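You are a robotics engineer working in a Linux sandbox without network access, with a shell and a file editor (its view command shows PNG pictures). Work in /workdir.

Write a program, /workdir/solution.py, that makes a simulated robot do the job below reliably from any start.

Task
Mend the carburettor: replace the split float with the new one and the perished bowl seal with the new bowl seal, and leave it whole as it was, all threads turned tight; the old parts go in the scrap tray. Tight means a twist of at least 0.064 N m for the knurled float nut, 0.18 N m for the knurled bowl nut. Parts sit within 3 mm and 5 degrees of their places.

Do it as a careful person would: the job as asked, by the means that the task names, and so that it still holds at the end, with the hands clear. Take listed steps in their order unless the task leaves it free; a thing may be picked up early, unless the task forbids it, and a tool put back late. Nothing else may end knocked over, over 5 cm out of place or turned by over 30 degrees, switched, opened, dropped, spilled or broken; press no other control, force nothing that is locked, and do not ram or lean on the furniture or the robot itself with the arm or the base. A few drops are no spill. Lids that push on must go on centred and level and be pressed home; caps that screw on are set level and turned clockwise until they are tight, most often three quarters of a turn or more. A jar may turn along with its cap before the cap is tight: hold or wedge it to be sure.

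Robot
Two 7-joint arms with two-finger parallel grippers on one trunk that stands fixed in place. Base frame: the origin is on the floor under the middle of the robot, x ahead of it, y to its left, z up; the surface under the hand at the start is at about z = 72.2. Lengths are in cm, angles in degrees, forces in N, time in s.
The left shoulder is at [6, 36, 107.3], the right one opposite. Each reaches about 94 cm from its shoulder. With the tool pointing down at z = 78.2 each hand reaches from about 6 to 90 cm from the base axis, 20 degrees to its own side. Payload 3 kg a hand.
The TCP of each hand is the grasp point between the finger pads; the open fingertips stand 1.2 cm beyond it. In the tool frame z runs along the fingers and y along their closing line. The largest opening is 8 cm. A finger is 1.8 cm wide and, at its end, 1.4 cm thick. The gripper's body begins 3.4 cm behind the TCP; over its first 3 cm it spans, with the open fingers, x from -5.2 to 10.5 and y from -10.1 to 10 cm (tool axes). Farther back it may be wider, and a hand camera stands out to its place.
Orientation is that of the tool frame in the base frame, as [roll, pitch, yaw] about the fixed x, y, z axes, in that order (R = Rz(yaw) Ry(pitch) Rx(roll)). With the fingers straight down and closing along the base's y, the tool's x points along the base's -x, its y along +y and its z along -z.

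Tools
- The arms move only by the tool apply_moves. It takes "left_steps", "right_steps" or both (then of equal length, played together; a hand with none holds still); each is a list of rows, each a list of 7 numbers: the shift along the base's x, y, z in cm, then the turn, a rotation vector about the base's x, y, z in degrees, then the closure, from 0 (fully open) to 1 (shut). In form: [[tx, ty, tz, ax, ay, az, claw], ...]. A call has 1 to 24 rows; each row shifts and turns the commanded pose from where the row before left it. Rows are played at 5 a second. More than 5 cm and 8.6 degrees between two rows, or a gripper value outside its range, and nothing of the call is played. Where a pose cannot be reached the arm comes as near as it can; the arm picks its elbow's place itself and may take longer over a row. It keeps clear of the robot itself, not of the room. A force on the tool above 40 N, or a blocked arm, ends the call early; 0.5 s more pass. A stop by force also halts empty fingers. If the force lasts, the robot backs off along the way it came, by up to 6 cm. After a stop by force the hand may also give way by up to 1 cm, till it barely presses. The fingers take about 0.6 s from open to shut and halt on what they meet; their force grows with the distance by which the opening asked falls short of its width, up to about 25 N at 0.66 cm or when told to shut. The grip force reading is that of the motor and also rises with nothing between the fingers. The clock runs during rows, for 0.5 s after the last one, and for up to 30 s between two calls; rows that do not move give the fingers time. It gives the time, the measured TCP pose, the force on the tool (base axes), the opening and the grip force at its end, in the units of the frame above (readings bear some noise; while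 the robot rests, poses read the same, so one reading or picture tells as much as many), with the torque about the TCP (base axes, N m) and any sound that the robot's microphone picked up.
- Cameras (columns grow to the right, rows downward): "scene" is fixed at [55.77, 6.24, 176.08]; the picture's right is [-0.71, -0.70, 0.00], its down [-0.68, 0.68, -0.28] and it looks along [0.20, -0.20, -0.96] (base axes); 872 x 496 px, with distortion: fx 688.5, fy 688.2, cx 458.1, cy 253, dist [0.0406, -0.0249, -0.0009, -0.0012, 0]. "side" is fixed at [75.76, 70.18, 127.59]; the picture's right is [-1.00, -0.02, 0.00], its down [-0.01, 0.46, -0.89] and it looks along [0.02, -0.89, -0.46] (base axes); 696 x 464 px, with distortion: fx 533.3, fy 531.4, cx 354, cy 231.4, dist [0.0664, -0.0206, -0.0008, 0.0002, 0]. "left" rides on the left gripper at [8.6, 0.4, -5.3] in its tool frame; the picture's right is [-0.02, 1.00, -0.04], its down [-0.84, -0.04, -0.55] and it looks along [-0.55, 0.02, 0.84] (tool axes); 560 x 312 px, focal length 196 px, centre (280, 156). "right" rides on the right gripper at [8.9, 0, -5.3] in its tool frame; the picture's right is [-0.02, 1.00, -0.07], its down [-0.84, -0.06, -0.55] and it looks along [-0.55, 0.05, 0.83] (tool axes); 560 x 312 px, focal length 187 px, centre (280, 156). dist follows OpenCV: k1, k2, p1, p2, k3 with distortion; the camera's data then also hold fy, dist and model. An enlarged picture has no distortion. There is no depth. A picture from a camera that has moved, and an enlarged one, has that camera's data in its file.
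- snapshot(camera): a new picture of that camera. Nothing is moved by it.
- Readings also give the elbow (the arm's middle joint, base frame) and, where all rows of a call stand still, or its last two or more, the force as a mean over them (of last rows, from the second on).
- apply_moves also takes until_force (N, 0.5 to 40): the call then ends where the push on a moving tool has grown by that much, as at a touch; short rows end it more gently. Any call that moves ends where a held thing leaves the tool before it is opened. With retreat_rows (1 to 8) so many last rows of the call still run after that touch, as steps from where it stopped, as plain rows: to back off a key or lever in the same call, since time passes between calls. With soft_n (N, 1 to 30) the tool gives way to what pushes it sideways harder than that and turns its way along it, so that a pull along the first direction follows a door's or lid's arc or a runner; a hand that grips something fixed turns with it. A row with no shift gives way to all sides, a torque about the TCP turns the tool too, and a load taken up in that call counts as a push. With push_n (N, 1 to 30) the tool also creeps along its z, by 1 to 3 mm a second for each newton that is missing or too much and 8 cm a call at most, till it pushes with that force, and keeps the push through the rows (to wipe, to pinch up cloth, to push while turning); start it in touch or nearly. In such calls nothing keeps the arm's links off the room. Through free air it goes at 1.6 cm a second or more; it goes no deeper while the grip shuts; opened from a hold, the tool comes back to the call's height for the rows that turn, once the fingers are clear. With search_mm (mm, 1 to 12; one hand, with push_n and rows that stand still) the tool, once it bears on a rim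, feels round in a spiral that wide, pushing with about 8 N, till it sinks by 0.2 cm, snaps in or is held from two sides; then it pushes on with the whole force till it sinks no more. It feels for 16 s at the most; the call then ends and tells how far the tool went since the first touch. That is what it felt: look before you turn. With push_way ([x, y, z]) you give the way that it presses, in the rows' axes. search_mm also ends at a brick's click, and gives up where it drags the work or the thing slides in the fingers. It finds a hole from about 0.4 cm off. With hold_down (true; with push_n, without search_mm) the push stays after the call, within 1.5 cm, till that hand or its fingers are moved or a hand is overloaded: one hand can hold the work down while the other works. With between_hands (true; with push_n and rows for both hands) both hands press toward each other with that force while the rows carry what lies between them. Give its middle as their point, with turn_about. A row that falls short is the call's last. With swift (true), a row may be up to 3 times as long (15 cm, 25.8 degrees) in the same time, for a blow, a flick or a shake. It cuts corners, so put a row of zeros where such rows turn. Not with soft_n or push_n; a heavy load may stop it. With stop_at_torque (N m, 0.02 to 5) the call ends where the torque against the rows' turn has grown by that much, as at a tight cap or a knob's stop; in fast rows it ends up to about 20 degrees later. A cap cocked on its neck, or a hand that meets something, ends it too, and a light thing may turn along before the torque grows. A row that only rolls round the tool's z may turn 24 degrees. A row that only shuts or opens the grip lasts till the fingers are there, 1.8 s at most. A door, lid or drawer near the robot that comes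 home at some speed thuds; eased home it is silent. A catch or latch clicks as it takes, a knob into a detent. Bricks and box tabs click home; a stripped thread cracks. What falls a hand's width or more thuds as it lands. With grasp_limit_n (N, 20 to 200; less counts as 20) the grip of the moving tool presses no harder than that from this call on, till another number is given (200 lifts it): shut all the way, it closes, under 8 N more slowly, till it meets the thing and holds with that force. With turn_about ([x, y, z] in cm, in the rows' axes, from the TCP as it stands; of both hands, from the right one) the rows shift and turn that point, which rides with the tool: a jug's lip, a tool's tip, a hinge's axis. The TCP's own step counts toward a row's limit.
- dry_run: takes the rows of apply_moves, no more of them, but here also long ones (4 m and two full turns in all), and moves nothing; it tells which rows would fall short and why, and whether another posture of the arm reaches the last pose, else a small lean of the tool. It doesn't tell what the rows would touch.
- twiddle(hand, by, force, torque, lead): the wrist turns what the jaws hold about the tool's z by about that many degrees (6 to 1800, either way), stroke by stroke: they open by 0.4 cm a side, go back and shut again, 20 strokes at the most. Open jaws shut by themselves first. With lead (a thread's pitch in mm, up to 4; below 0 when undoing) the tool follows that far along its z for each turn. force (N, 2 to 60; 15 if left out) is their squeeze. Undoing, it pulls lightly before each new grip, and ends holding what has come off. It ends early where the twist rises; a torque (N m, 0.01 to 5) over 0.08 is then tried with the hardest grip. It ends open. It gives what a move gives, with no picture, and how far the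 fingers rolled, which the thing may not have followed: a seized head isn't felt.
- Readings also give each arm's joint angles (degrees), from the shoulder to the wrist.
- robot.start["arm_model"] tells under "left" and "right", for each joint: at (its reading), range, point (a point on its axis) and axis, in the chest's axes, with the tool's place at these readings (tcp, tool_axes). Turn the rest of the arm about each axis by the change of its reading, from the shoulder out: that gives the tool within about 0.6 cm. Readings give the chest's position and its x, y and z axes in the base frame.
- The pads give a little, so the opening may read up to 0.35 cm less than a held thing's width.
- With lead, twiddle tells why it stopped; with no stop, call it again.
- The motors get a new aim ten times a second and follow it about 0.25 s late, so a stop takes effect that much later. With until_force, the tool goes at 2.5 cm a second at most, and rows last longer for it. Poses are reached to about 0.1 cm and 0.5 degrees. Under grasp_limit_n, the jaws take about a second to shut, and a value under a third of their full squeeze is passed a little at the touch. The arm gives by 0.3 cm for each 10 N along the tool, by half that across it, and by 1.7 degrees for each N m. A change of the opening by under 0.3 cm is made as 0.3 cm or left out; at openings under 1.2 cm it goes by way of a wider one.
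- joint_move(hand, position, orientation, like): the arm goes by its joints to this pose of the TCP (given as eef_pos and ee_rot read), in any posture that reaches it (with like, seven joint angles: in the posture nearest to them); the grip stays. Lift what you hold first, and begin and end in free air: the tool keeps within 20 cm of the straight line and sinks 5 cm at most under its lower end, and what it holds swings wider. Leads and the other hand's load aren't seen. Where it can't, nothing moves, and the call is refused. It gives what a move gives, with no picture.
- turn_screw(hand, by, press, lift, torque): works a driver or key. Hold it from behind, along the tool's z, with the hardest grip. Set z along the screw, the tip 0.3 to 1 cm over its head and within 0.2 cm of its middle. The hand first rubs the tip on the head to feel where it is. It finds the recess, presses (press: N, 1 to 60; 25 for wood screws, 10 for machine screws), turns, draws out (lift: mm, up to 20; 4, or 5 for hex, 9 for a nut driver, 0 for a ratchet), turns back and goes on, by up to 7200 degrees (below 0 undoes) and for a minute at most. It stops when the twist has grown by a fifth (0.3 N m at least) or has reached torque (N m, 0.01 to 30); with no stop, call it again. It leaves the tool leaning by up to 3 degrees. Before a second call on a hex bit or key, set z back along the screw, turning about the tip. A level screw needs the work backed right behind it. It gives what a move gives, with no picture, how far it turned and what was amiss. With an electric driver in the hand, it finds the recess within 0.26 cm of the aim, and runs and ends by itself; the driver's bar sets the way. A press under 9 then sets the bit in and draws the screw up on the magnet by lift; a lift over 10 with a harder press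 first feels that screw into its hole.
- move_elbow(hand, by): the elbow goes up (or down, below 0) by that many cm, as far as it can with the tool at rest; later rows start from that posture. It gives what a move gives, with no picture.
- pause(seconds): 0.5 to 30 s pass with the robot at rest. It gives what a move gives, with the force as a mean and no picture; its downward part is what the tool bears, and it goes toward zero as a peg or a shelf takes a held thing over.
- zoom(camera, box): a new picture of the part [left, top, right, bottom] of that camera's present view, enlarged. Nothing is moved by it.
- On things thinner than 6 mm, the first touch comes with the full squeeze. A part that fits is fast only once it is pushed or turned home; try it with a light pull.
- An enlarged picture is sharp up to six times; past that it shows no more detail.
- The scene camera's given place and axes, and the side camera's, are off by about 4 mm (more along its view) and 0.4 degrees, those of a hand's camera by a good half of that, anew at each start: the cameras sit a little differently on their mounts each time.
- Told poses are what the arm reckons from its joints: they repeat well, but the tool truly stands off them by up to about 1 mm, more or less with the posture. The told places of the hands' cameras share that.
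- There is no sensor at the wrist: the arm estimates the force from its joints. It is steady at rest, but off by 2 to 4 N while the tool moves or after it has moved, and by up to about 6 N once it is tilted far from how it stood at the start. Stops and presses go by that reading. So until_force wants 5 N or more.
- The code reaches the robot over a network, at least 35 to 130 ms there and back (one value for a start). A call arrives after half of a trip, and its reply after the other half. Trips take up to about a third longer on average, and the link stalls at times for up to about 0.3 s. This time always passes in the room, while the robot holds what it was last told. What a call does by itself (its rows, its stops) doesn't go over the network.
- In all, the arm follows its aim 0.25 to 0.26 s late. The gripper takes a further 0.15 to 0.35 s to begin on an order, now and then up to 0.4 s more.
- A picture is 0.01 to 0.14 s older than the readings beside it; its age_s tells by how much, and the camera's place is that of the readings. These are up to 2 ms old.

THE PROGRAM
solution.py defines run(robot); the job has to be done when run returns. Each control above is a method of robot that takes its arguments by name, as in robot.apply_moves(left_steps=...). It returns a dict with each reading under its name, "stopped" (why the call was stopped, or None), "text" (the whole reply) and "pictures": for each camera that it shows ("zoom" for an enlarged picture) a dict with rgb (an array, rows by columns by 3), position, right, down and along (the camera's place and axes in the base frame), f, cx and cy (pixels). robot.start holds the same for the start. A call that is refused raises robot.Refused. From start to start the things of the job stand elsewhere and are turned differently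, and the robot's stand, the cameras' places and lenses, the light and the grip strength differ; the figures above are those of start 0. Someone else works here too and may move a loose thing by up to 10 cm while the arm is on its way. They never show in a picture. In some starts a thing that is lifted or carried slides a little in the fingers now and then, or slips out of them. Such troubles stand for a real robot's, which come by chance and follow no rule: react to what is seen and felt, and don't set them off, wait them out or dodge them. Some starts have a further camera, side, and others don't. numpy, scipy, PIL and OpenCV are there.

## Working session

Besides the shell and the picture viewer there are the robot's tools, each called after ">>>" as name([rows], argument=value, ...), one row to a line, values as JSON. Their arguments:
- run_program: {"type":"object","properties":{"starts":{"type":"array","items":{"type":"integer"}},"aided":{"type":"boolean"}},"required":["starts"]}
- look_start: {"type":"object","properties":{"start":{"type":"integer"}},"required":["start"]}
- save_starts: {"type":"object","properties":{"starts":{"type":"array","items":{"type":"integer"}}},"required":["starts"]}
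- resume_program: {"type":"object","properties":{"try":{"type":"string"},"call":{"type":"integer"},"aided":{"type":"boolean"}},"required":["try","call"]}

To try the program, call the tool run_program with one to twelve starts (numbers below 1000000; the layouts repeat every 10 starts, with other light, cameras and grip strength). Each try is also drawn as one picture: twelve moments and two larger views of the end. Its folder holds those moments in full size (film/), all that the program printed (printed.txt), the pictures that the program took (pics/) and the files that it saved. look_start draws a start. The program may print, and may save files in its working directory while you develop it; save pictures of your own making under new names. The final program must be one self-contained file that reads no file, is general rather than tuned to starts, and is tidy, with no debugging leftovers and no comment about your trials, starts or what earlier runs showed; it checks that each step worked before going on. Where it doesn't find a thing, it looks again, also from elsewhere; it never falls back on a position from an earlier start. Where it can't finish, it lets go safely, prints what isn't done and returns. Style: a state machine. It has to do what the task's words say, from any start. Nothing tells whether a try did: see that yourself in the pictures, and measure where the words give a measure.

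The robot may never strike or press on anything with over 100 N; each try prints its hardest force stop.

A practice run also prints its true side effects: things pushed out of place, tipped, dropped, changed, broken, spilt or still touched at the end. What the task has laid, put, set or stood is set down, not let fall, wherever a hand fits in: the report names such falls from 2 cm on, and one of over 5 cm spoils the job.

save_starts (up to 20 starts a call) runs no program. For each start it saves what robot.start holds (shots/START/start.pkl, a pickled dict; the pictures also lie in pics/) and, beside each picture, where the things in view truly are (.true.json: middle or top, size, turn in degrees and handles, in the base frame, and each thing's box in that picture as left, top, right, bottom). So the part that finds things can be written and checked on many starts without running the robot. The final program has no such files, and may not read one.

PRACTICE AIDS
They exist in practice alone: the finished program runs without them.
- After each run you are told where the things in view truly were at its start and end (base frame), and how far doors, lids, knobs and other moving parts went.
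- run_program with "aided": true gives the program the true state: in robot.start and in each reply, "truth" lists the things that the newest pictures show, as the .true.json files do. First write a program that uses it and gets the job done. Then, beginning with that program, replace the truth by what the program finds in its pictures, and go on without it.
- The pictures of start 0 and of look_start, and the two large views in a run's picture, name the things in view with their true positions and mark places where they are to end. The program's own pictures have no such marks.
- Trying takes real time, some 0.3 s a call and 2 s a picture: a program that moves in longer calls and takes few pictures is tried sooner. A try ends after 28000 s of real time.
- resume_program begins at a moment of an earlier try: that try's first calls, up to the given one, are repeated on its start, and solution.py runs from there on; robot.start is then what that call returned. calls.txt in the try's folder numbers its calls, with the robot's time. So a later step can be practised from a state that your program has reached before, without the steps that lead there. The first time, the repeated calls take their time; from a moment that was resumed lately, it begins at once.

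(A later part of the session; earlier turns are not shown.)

```bash
cd /workdir && ls && wc -l src/* && cat build.py && cat src/a_head.py src/b_vision.py
```

```text
build.py
e1.py
e10.py
e11.py
e12.py
e13.py
e14.py
e15.py
e16.py
e17.py
e18.py
e19.py
e2.py
e3.py
e4.py
e5.py
e6.py
e7.py
e8.py
e9.py
lib.py
mont.py
pics
rect.py
runs
shots
solution.py
src
start0
t_scene.py
v
   85 src/a_head.py
  144 src/b_vision.py
  140 src/c_hand.py
  569 src/d_job.py
   30 src/e_main.py
   93 src/z_dev.py
 1061 total
import sys, pickle, base64, zlib, glob, argparse
ap = argparse.ArgumentParser(); ap.add_argument('--final', action='store_true'); ap.add_argument('--resume', nargs=2); ap.add_argument('--stop'); ap.add_argument('--extra')
a = ap.parse_args()
s = ''.join(open(f).read() for f in sorted(glob.glob('src/[a-y]_*.py')))
if not a.final:
    R = None
    if a.resume:
        snaps = pickle.load(open(glob.glob(f'runs/{a.resume[0]}*/snaps.pkl')[0], 'rb'))
        n = int(a.resume[1]) if a.resume[1].isdigit() else [k for k, v in snaps.items() if v[0] == a.resume[1]][0]
        print('resume at call', n, snaps[n][0])
        R = (n, base64.b64encode(zlib.compress(pickle.dumps(snaps[n]))))
    s += f'\nRESUME = {R!r}\nSTOP = {a.stop!r}\n' + open('src/z_dev.py').read()
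    if a.extra: s += open(a.extra).read()
open('solution.py', 'w').write(s); compile(s, 'solution.py', 'exec')
"""Mend the carburettor: strip it, scrap the split float and the perished seal, and build it up with the new ones.

The cameras find the things; the carburettor's axis, its size and all heights are then taken by touch.
Lengths are in cm, angles in degrees, forces in N and torques in N m.
"""
from dataclasses import dataclass

import cv2
import numpy as np
from scipy.spatial.transform import Rotation

UP = np.array([0.0, 0.0, 1.0])

# The gripper, from its TCP.
TIP = 1.22
PALM = 3.4
FULL_OPENING = 8.0

# The carburettor at its nominal size; heights are over the table.
ROUGH_TABLE = 72.2
ROUGH_SIZE = 1.05
SIZES = (0.93, 0.99, 1.05, 1.11, 1.17)
SPIGOT_TOP = 7.15
STUD_TOP = 11.85
PLATE_TOP = 0.5
PLATE_SCREWS = np.array([[3.36, 4.79], [-3.36, 4.79], [-3.36, -4.79], [3.36, -4.79]])
PLATE_RADIUS = 7.0
THREAD_TURNS = 7.0


@dataclass(eq=False)
class Part:
    """A round part. seat is the height of its underside when it is fitted, rims the radii seen on its top."""
    name: str
    colour: str
    radius: float
    height: float
    seat: float
    rims: tuple
    pitch: float = 0.0
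    place: str = "carburettor"
    at: np.ndarray = None

    def resize(self, factor):
        self.radius *= factor
        self.height *= factor
        self.seat *= factor
        self.pitch *= factor
        self.rims = tuple(rim * factor for rim in self.rims)

    @property
    def top(self):
        return self.seat + self.height

    @property
    def is_ring(self):
        return self.height < 0.2 * self.radius


class Trouble(Exception):
    """A step did not work."""


def point(xy, z):
    return np.array([xy[0], xy[1], z], float)


def direction(angle):
    return np.array([np.cos(np.radians(angle)), np.sin(np.radians(angle))])


def bearing(vector):
    return np.degrees(np.arctan2(vector[1], vector[0]))


def turned(vectors, angle):
    """Level vectors, turned about the vertical."""
    return np.asarray(vectors, float) @ np.array([direction(angle), direction(angle + 90)])


def distance(a, b):
    """Level distance between points."""
    return np.linalg.norm(np.asarray(a)[..., :2] - np.asarray(b)[..., :2], axis=-1)


# ---------------------------------------------------------------- seeing

class View:
    """A picture with its camera's data."""

    def __init__(self, picture):
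        self.rgb = np.asarray(picture["rgb"], np.float32)
        self.origin = np.array(picture["position"], float)
        self.axes = np.array([picture["right"], picture["down"], picture["along"]], float)
        self.focal = np.array([picture["f"], picture.get("fy", picture["f"])], float)
        self.centre = np.array([picture["cx"], picture["cy"]], float)
        self.dist = np.zeros(5) if picture.get("dist") is None else picture["dist"]
        self.size = np.array(self.rgb.shape[1::-1])

    def project(self, points):
        local = (np.asarray(points, float) - self.origin) @ self.axes.T
        depth = np.maximum(local[..., 2], 0.1)
        x, y = local[..., 0] / depth, local[..., 1] / depth
        k1, k2, p1, p2, k3 = self.dist
        r2 = np.minimum(x * x + y * y, 1.5)
        gain = 1 + r2 * (k1 + r2 * (k2 + r2 * k3))
        bent = [x * gain + 2 * p1 * x * y + p2 * (r2 + 2 * x * x), y * gain + p1 * (r2 + 2 * y * y) + 2 * p2 * x * y]
        return np.stack(bent, -1) * self.focal + self.centre

    def pixels_per_cm(self, spot):
        return self.focal[0] / max((spot - self.origin) @ self.axes[2], 1.0)

    def box_around(self, spot, half):
        """The part of the picture, in its own proportions, that shows so many cm above and below a spot."""
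        span = self.size * np.clip(2 * half * self.pixels_per_cm(spot) / self.size[1], 1 / 6, 1)
        corner = np.clip(self.project(spot) - span / 2, 0, self.size - span)
        return [int(value) for value in (*corner, *(corner + span))]


class Plan:
    """A view redrawn as a square map of a level plane."""

    def __init__(self, view, middle, half, step):
        self.step = step
        ticks = np.arange(-round(half / step), round(half / step) + 1) * step
        self.xy = np.stack(np.meshgrid(middle[0] + ticks, middle[1] + ticks), -1)
        pixels = view.project(np.dstack([self.xy, np.full(self.xy.shape[:2], middle[2])])) - 0.5
        self.seen = np.all((pixels >= 0) & (pixels <= view.size - 1), -1)
        smooth = cv2.GaussianBlur(view.rgb, (0, 0), max(0.5, 0.4 * step * view.pixels_per_cm(middle)))
        rgb = cv2.remap(smooth, pixels.astype(np.float32), None, cv2.INTER_LINEAR, borderMode=cv2.BORDER_REPLICATE)
        self.log = np.log(rgb + 12)
        whole = np.log(view.rgb[::4, ::4] + 12)
        self.red, self.blue = (self.log[..., i] - self.log[..., 1] - np.median(whole[..., i] - whole[..., 1])
                               for i in (0, 2))
        self.light = self.log.mean(-1)
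        gx, gy = (cv2.Sobel(self.log, cv2.CV_32F, dx, 1 - dx, scale=1 / 8) for dx in (1, 0))
        xx, yy, xy = (gx * gx).mean(-1), (gy * gy).mean(-1), (gx * gy).mean(-1)
        self.edge = np.sqrt(xx + yy)
        weight = 1 / (xx + yy + max(0.02, 2.5 * np.median(self.edge)) ** 2)
        self.grain = ((xx - yy) * weight, 2 * xy * weight)

    def tint(self, colour):
        """How surely, from 0 to 1, each cell has that colour."""
        margin = {"green": lambda: np.minimum(-self.red - 0.12, 0.05 - self.blue),
                  "red": lambda: np.minimum(self.red - 0.15, self.red + 0.9 * self.blue),
                  "brass": lambda: np.minimum(self.red - self.blue - 0.12, 0.05 - self.blue - 0.5 * abs(self.red)),
                  "grey": lambda: 0.27 - np.hypot(self.red, self.blue)}[colour]()
        return np.clip(margin / 0.12, 0, 1).astype(np.float32) * self.seen

    def _polar(self, radius):
        count = int(radius / self.step) + 3
        x, y = np.meshgrid(*[np.arange(-count, count + 1) * self.step] * 2)
        return np.hypot(x, y), np.arctan2(y, x)

    def circles(self, radius):
        """How well, up to 1, a circle of that radius round each cell follows edges."""
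        r, angle = self._polar(radius)
        band = np.exp(-0.5 * ((r - radius) / (0.6 * self.step)) ** 2)
        return sum(cv2.filter2D(grain * self.seen, -1, band * wave(2 * angle) / band.sum(), borderType=cv2.BORDER_CONSTANT)
                   for grain, wave in zip(self.grain, (np.cos, np.sin)))

    def mean_around(self, values, inner, outer):
        r, _ = self._polar(outer)
        band = ((r >= inner) & (r <= outer)).astype(np.float32)
        return cv2.filter2D(values, -1, band / band.sum())

    def at(self, values, xy):
        cell = np.clip(np.round((xy - self.xy[0, 0]) / self.step).astype(int), 0, len(self.xy) - 1)
        return values[cell[..., 1], cell[..., 0]]

    def best(self, scores):
        cell = np.unravel_index(np.argmax(scores), scores.shape)
        return float(scores[cell]), self.xy[cell].copy()

    def peaks(self, scores, count):
        for _ in range(count):
            score, xy = self.best(scores)
            yield score, xy
            scores = scores * (distance(self.xy, xy) > 4)


def match_part(view, part, around, floor, half, step, size=1.0):
    """A plan of the surroundings, and how much each of its cells looks like the middle of the part lying on floor."""
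    plan = Plan(view, point(around, floor + part.height * size), half + part.radius * size, step)
    rims = [rim * size for rim in part.rims]
    outline = np.average([plan.circles(rim) for rim in rims], 0, np.sqrt(rims))
    colour = plan.mean_around(plan.tint(part.colour), rims[-1], rims[0])
    return plan, outline * np.clip(colour / 0.6, 0, 1) * (distance(plan.xy, around) <= half)


def match_carburettor(view, bowl, nut, around, half, step, sizes):
    """A plan of the surroundings, and how much each of its cells looks like a grey bowl under a brass nut."""
    lower, upper = (Plan(view, point(around, ROUGH_TABLE + z * ROUGH_SIZE), half + 4, step)
                    for z in (bowl.top - 0.2, nut.top - 0.4))
    shape = np.max([lower.circles(bowl.rims[0] * size) + upper.circles(nut.rims[0] * size) for size in sizes], 0) / 2
    brass = upper.mean_around(upper.tint("brass"), 0.6 * nut.radius, 1.2 * nut.radius)
    wanted = within_reach(lower.xy, 83) & (distance(lower.xy, around) <= half)
    return lower, shape * np.clip(brass / 0.3, 0, 1) * wanted


def match_plate(view, axis, table, size):
    """The score and the bearing of the carburettor's front, the side toward the robot, from its plate's screws."""
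    plan = Plan(view, point(axis, table + PLATE_TOP * size), 9 * size, 0.1)
    spots = plan.mean_around(plan.light, 0, 0.3 * size) - plan.mean_around(plan.light, 0.5 * size, 0.8 * size)
    spots = cv2.GaussianBlur(cv2.dilate(np.clip(spots, 0, 0.5), np.ones((5, 5))), (0, 0), 1.5)
    shifts = np.stack(np.meshgrid(*[np.arange(-1.2, 1.3, 0.2)] * 2), -1).reshape(-1, 1, 2)
    return max((2 * plan.at(spots, axis + shifts + turned(PLATE_SCREWS * size, angle)).mean(1).max(), angle)
               for angle in np.arange(90, 270, 2.0))


def match_tray(view, around, table, half):
    """The middle of the red tray, the bearing of its long side and its two lengths, or None."""
    plan = Plan(view, point(around, table + 2), half, 0.25)
    mask = cv2.morphologyEx((plan.tint("red") > 0.9).astype(np.uint8), cv2.MORPH_OPEN, np.ones((3, 3)))
    outlines = cv2.findContours(mask, cv2.RETR_EXTERNAL, cv2.CHAIN_APPROX_SIMPLE)[0]
    for outline in sorted(outlines, key=cv2.contourArea, reverse=True):
        middle, sides, angle = cv2.minAreaRect(outline)
        length, width = max(sides) * plan.step, min(sides) * plan.step
        middle = plan.xy[0, 0] + np.array(middle) * plan.step
        filled = cv2.contourArea(outline) > 0.6 * sides[0] * sides[1]
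        if 13 < length < 23 and 8 < width < 16 and filled and within_reach(middle, 97):
            return middle, angle + 90 * (sides[0] < sides[1]), length, width
    return None


def within_reach(xy, limit):
    return np.minimum(distance(xy, (6, 36)), distance(xy, (6, -36))) <= limit
```

```bash
cd /workdir && cat src/c_hand.py src/e_main.py src/z_dev.py
```

```text
# ---------------------------------------------------------------- moving

FINGERS_DOWN = Rotation.from_matrix(np.diag([-1.0, 1.0, -1.0]))


def attitude(yaw, tilt=0.0, lean=0.0):
    """The tool's turn. Its camera looks toward yaw; a tilt below 0 raises the camera, a lean raises one finger."""
    return Rotation.from_euler("ZYX", [yaw, -tilt, lean], degrees=True) * FINGERS_DOWN


class Hand:
    """One arm with its gripper. Its twist is its yaw against the arm's own bearing, which the last joint limits."""

    TWISTS = (-100, 192)
    STROKE = 288

    def __init__(self, robot, side):
        self.robot, self.side = robot, side
        self.sign = 1 if side == "right" else -1
        self.shoulder = np.array([6.0, -36.0 * self.sign, 107.3])
        self.sight_error = np.zeros(2)
        self.parked = False
        self.read(robot.start)
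        self.aim = self.pos.copy()
        self.opening = self.width

    def read(self, reply):
        self.pos = np.array(reply[self.side + "_eef_pos"], float)
        self.rot = Rotation.from_euler("xyz", reply[self.side + "_ee_rot"], degrees=True)
        self.force = np.array(reply[self.side + "_ft_force"], float)
        self.width = reply[self.side + "_width"]
        self.stopped = reply.get("stopped") or ""
        joints = reply[self.side + "_joint angles"]
        rough = self.yaw_for(self.pos, -joints[6] - joints[4] * np.cos(np.radians(joints[5])))
        yaw, pitch, lean = (self.rot * FINGERS_DOWN.inv()).as_euler("ZYX", degrees=True)
        self.angles = np.array([yaw + 360 * round((rough - yaw) / 360), -pitch, lean])

    @property
    def yaw(self):
        return self.angles[0]

    def yaw_for(self, xy, twist):
        return bearing(xy[:2] - self.shoulder[:2]) + self.sign * twist

    def twist_for(self, xy, yaw, near):
        return (self.sign * (yaw - self.yaw_for(xy, 0)) - near + 180) % 360 + near - 180

    def reach(self, z, tilt):
        """How far from the shoulder the TCP gets with ease at that height, the fingers tilted outward."""
        cos, sin = direction(abs(tilt))
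        return np.sqrt(70.3 ** 2 - (z + 20.7 * cos - 8.8 * sin - self.shoulder[2]) ** 2) + 8.8 * cos + 20.7 * sin

    def tilt_for(self, spot):
        """The least tilt with which the spot is reached, or None."""
        return next((-tilt for tilt in (0, 8, 14, 20, 26, 32, 38)
                     if distance(spot, self.shoulder) <= self.reach(spot[2], tilt)), None)

    def play(self, rows, **options):
        """Plays rows of shift and turn; true if they were stopped."""
        claw = 1 - np.clip(self.opening / FULL_OPENING, 0, 1)
        rows = np.array([[*row, claw] for row in rows], float)
        self.parked = False
        for first in range(0, len(rows), 24):
            chunk = rows[first:first + 24]
            self.read(self.robot.apply_moves(**{self.side + "_steps": chunk.tolist()}, **options))
            self.aim = self.aim + chunk[:, :3].sum(0)
            if self.stopped or "push_n" in options:
                self.aim = self.pos.copy()
            elif np.linalg.norm(self.aim - self.pos) < 0.2:
                self.aim = (self.aim + self.pos) / 2
            if "left the tool" in self.stopped:
                raise Trouble("the part left the fingers")
            if self.stopped:
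                return True
        return False

    def travel(self, goal, angles=None, step=3.0, **options):
        angles = self.angles if angles is None else np.array(angles, float)
        shift = np.asarray(goal, float) - self.aim
        count = int(max(np.linalg.norm(shift) / step, np.abs(angles - self.angles).sum() / 8)) + 1
        turns = [attitude(*each) for each in np.linspace(self.angles, angles, count + 1)]
        return self.play([[*shift / count, *(after * before.inv()).as_rotvec(degrees=True)]
                          for before, after in zip(turns, turns[1:])], **options)

    def move(self, goal, angles=None, opening=None, step=3.0, within=0.4):
        """Goes through free air to a pose, and corrects till it is that near."""
        angles = self.angles if angles is None else angles
        self.opening = self.opening if opening is None else opening
        for _ in range(4):
            if self.travel(goal, angles, step):
                raise Trouble(f"the {self.side} hand was stopped: {self.stopped}")
            miss = np.linalg.norm(self.pos - goal)
            if miss <= within and np.abs(self.angles - angles).max() < 2:
                return
            self.aim = self.pos.copy()
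        if miss > 0.4 or np.abs(self.angles - angles).max() > 2:
            raise Trouble(f"the {self.side} hand does not reach {np.round(goal, 1)}")

    def feel(self, goal, force=5.0, step=0.15):
        """Goes toward a point till it touches something; true if it did."""
        return self.travel(goal, step=step, until_force=force)

    def lower(self, xy, z, beyond=0.0, step=0.15):
        """Feels its way down to z and so far beyond; true if it touched. A touch above z has to repeat to count."""
        last = np.inf
        while self.feel(point(xy, z - beyond), step=step):
            if self.pos[2] < z + 0.15 or last - self.pos[2] < 0.1:
                return True
            last, step = self.pos[2], min(step, 0.15)
        return False

    def grip(self, opening=0.0):
        self.opening = opening
        self.play([[0] * 6])
        return self.width

    def roll(self, clockwise, rise=0.0, **options):
        """Turns the upright tool about its own axis."""
        count = int(np.ceil(abs(clockwise) / 24))
        if self.play([[0, 0, rise / count, 0, 0, -clockwise / count]] * count, **options):
            raise Trouble(f"the {self.side} hand was stopped: {self.stopped}")

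    def swivel(self, goal, yaw, within=0.1):
        """Turns the upright tool to a yaw, the quick way, and settles on a point."""
        if abs(self.yaw - yaw) > 16:
            self.roll(self.yaw - yaw)
        self.move(goal, (yaw, 0, 0), within=within)

    def stroke_yaws(self, xy):
        """The least and the greatest yaw of a full stroke of the wrist."""
        middle = self.yaw_for(xy, np.mean(self.TWISTS))
        return middle - self.STROKE / 2, middle + self.STROKE / 2

    def tighten(self, by, pitch, torque):
        """Turns a nut on by at most so many degrees; true if the twist rose to the torque."""
        self.read(self.robot.twiddle(hand=self.side, by=by, force=60, lead=10 * pitch, torque=torque))
        self.aim, self.opening = self.pos.copy(), self.width
        return "rose to the torque" in self.stopped


# ---------------------------------------------------------------- the state machine

def states(job):
    """The states in their order: what each does, and its step."""
    return [("find the things", job.survey),
            ("measure the carburettor", job.measure),
            ("take off the bowl nut", lambda: job.take_off(job.bowl_nut)),
            ("take off the fibre washer", lambda: job.take_off(job.washer)),
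            ("take off the bowl", lambda: job.take_off(job.bowl)),
            ("take off the float nut", lambda: job.take_off(job.float_nut)),
            ("take off the split float", lambda: job.take_off(job.old_float)),
            ("scrap the split float", lambda: job.scrap(job.old_float)),
            ("take off the perished seal", job.pull_seal),
            ("scrap the perished seal", lambda: job.scrap(job.old_seal)),
            ("lay on the new seal", job.lay_seal),
            ("press the new seal home", job.press_seal),
            ("fit the new float", lambda: job.slip_on(job.new_float)),
            ("start the float nut", lambda: job.start_nut(job.float_nut)),
            ("tighten the float nut", lambda: job.screw_down(job.float_nut, 0.064)),
            ("fit the bowl", lambda: job.slip_on(job.bowl)),
            ("fit the fibre washer", lambda: job.slip_on(job.washer)),
            ("start the bowl nut", lambda: job.start_nut(job.bowl_nut)),
            ("tighten the bowl nut", lambda: job.screw_down(job.bowl_nut, 0.18)),
            ("take the hands away", job.park_all)]


def run(robot):
    job = Repair(robot)
    for name, step in states(job):
        step()


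# ================= development wrapper
import pickle, base64, time, traceback, json, inspect
_LOG = open('log.txt', 'w'); _SAMPLES = []
def log(*a):
    print(*a, file=_LOG); _LOG.flush()
def _r(v, n=2): return np.round(np.asarray(v, float), n).tolist()
class Proxy:
    def __init__(s, robot, n=0):
        s._r = robot; s.start = robot.start; s.Refused = robot.Refused; s.n = n; s.T = {}; s.job = None
    def __getattr__(s, name):
        def call(**kw):
            rep = getattr(s._r, name)(**kw); s.n += 1
            who = [f.function for f in inspect.stack(0)[1:7] if f.function not in ('play', 'travel', 'call', '<lambda>', '<genexpr>', 'run', 'step', 'w')][:3]
            t = rep.get('truth'); ch = ''
            if t:
                for o in (t['things'] if isinstance(t, dict) else t):
                    v = (o.get('centre', o.get('top')), o.get('tilt'), o.get('yaw'))
                    if s.T.get(o['name']) != v: ch += f" [{o['name']} {v[0]} t{v[1]} y{v[2]}]"
                    s.T[o['name']] = v
            h = kw.get('hand') or ('left' if 'left_steps' in kw else 'right' if 'right_steps' in kw else None)
            opt = {k: (round(v, 3) if isinstance(v, float) else v) for k, v in kw.items() if not k.endswith('steps') and k != 'hand'}
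            if h:
                skip = ('time_s', 'left_', 'right_', 'chest', 'right joints', 'left joints')
                ex = ' | '.join(l for l in rep['text'].split('\n') if not l.startswith(skip)).replace('the force on the tool changed by as much as was asked', 'TOUCH')
                rows = np.array(kw.get(h+'_steps', [[0]*7]))
                e = (Rotation.from_euler('xyz', rep[h+'_ee_rot'], degrees=True)*FINGERS_DOWN.inv()).as_euler('ZYX', degrees=True)*[1,-1,1]
                log(s.n, rep['time_s'], '<'.join(who), h[0].upper(), f"n{len(rows)} d{_r(rows[:,:3].sum(0))} o{8-8*rows[-1,6]:.1f}", opt or '', 'p', rep[h+'_eef_pos'], 'a', _r(e,1), 'F', rep[h+'_ft_force'], 'w', rep[h+'_width'], 'g', rep[h+'_gripper_force'], ex[:160], ch)
            else:
                log(s.n, name, '<'.join(who), opt, ch)
                for cam, p in rep.get('pictures', {}).items():
                    q = dict(p); q['rgb'] = cv2.imencode('.png', np.ascontiguousarray(p['rgb'][..., ::-1]))[1]
                    j = s.job
                    pickle.dump(dict(n=s.n, cam=kw.get('camera'), kind=name, who=who, pic=q, truth=dict(s.T), table=j.table, size=j.size, axis=j.axis, state=_STATE[0], part=_STATE[1]), _PICS); _PICS.flush()
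            return rep
        return call
_STATE = ['', '']; _PICS = open('views.pkl', 'wb')
def _dump(job):
    d = {k: v for k, v in job.__dict__.items() if k not in ('robot', 'hands', 'parts', 'worker', 'held', 'holder', 'room') and not isinstance(v, Part)}
    d['_parts'] = [dict(p.__dict__) for p in job.parts]
    d['_hands'] = [{k: v for k, v in h.__dict__.items() if k != 'robot'} for h in job.hands]
    d['_ix'] = [None if x is None else L.index(x) for x, L in ((job.worker, job.hands), (job.holder, job.hands), (job.held, job.parts))]
    d['_room'] = None if job.room is None else (job.room[0].xy[0, 0], job.room[0].step, job.room[1].astype(np.float16))
    return d
def _load(job, d):
    for p, v in zip(job.parts, d.pop('_parts')): p.__dict__.update(v)
    for p, v in zip(job.hands, d.pop('_hands')): p.__dict__.update(v)
    a, b, c = d.pop('_ix')
    job.worker = None if a is None else job.hands[a]; job.holder = None if b is None else job.hands[b]; job.held = None if c is None else job.parts[c]
    room = d.pop('_room')
    if room:
        pl = Plan.__new__(Plan); pl.step = room[1]; t = np.arange(len(room[2]))*room[1]
        pl.xy = np.stack(np.meshgrid(room[0][0]+t, room[0][1]+t), -1); job.room = pl, room[2].astype(float)
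    job.__dict__.update(d)
_states, _run, _spot, _best = states, run, Bench.spot_part, Plan.best
def spot_part(self, hand, part, *a, **k):
    _STATE[1] = part.name
    r = _spot(self, hand, part, *a, **k); log('   SPOT', part.name, r, None if part.at is None else _r(part.at), 'err', _r(hand.sight_error)); _STATE[1] = ''
    return r
Bench.spot_part = spot_part
def best(self, scores):
    r = _best(self, scores); log('      best', round(r[0], 2), _r(r[1])); return r
Plan.best = best
def states(job):
    job.robot.job = job
    S = _states(job); snaps = {}
    skip = [None]
    if RESUME:
        import zlib
        skip[0], d = pickle.loads(zlib.decompress(base64.b64decode(RESUME[1]))); _load(job, d)
    def wrap(name, f):
        def step():
            if skip[0] and skip[0] != name: return
            if skip[0] and 'before' in globals(): before(job)
            skip[0] = None
            if STOP and name == STOP: raise SystemExit
            _STATE[0] = name; log('=====', name, 'call', job.robot.n, 'axis', None if job.axis is None else _r(job.axis), 'table', round(job.table, 2), 'size', round(job.size, 3), 'front', job.front, 'real', round(time.time()-_T0))
            snaps[job.robot.n] = (name, pickle.loads(pickle.dumps(_dump(job)))); pickle.dump(snaps, open('snaps.pkl', 'wb'))
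            try: return f()
            except Trouble as e:
                log('!!!!! TROUBLE', name, e); print('T', job.robot.n, name, ':', e); raise
        return step
    return [(s[0], wrap(s[0], s[1]), *s[2:]) for s in S]
_T0 = time.time()
def run(robot):
    p = Proxy(robot, RESUME[0] if RESUME else 0)
    if RESUME: p.start = robot.pause(seconds=0.5); p.n += 1
    try: _run(p)
    except SystemExit: pass
    except Trouble: pass
    except Exception: log(traceback.format_exc()); print(traceback.format_exc()[-600:])
    print('real', round(time.time()-_T0))
```

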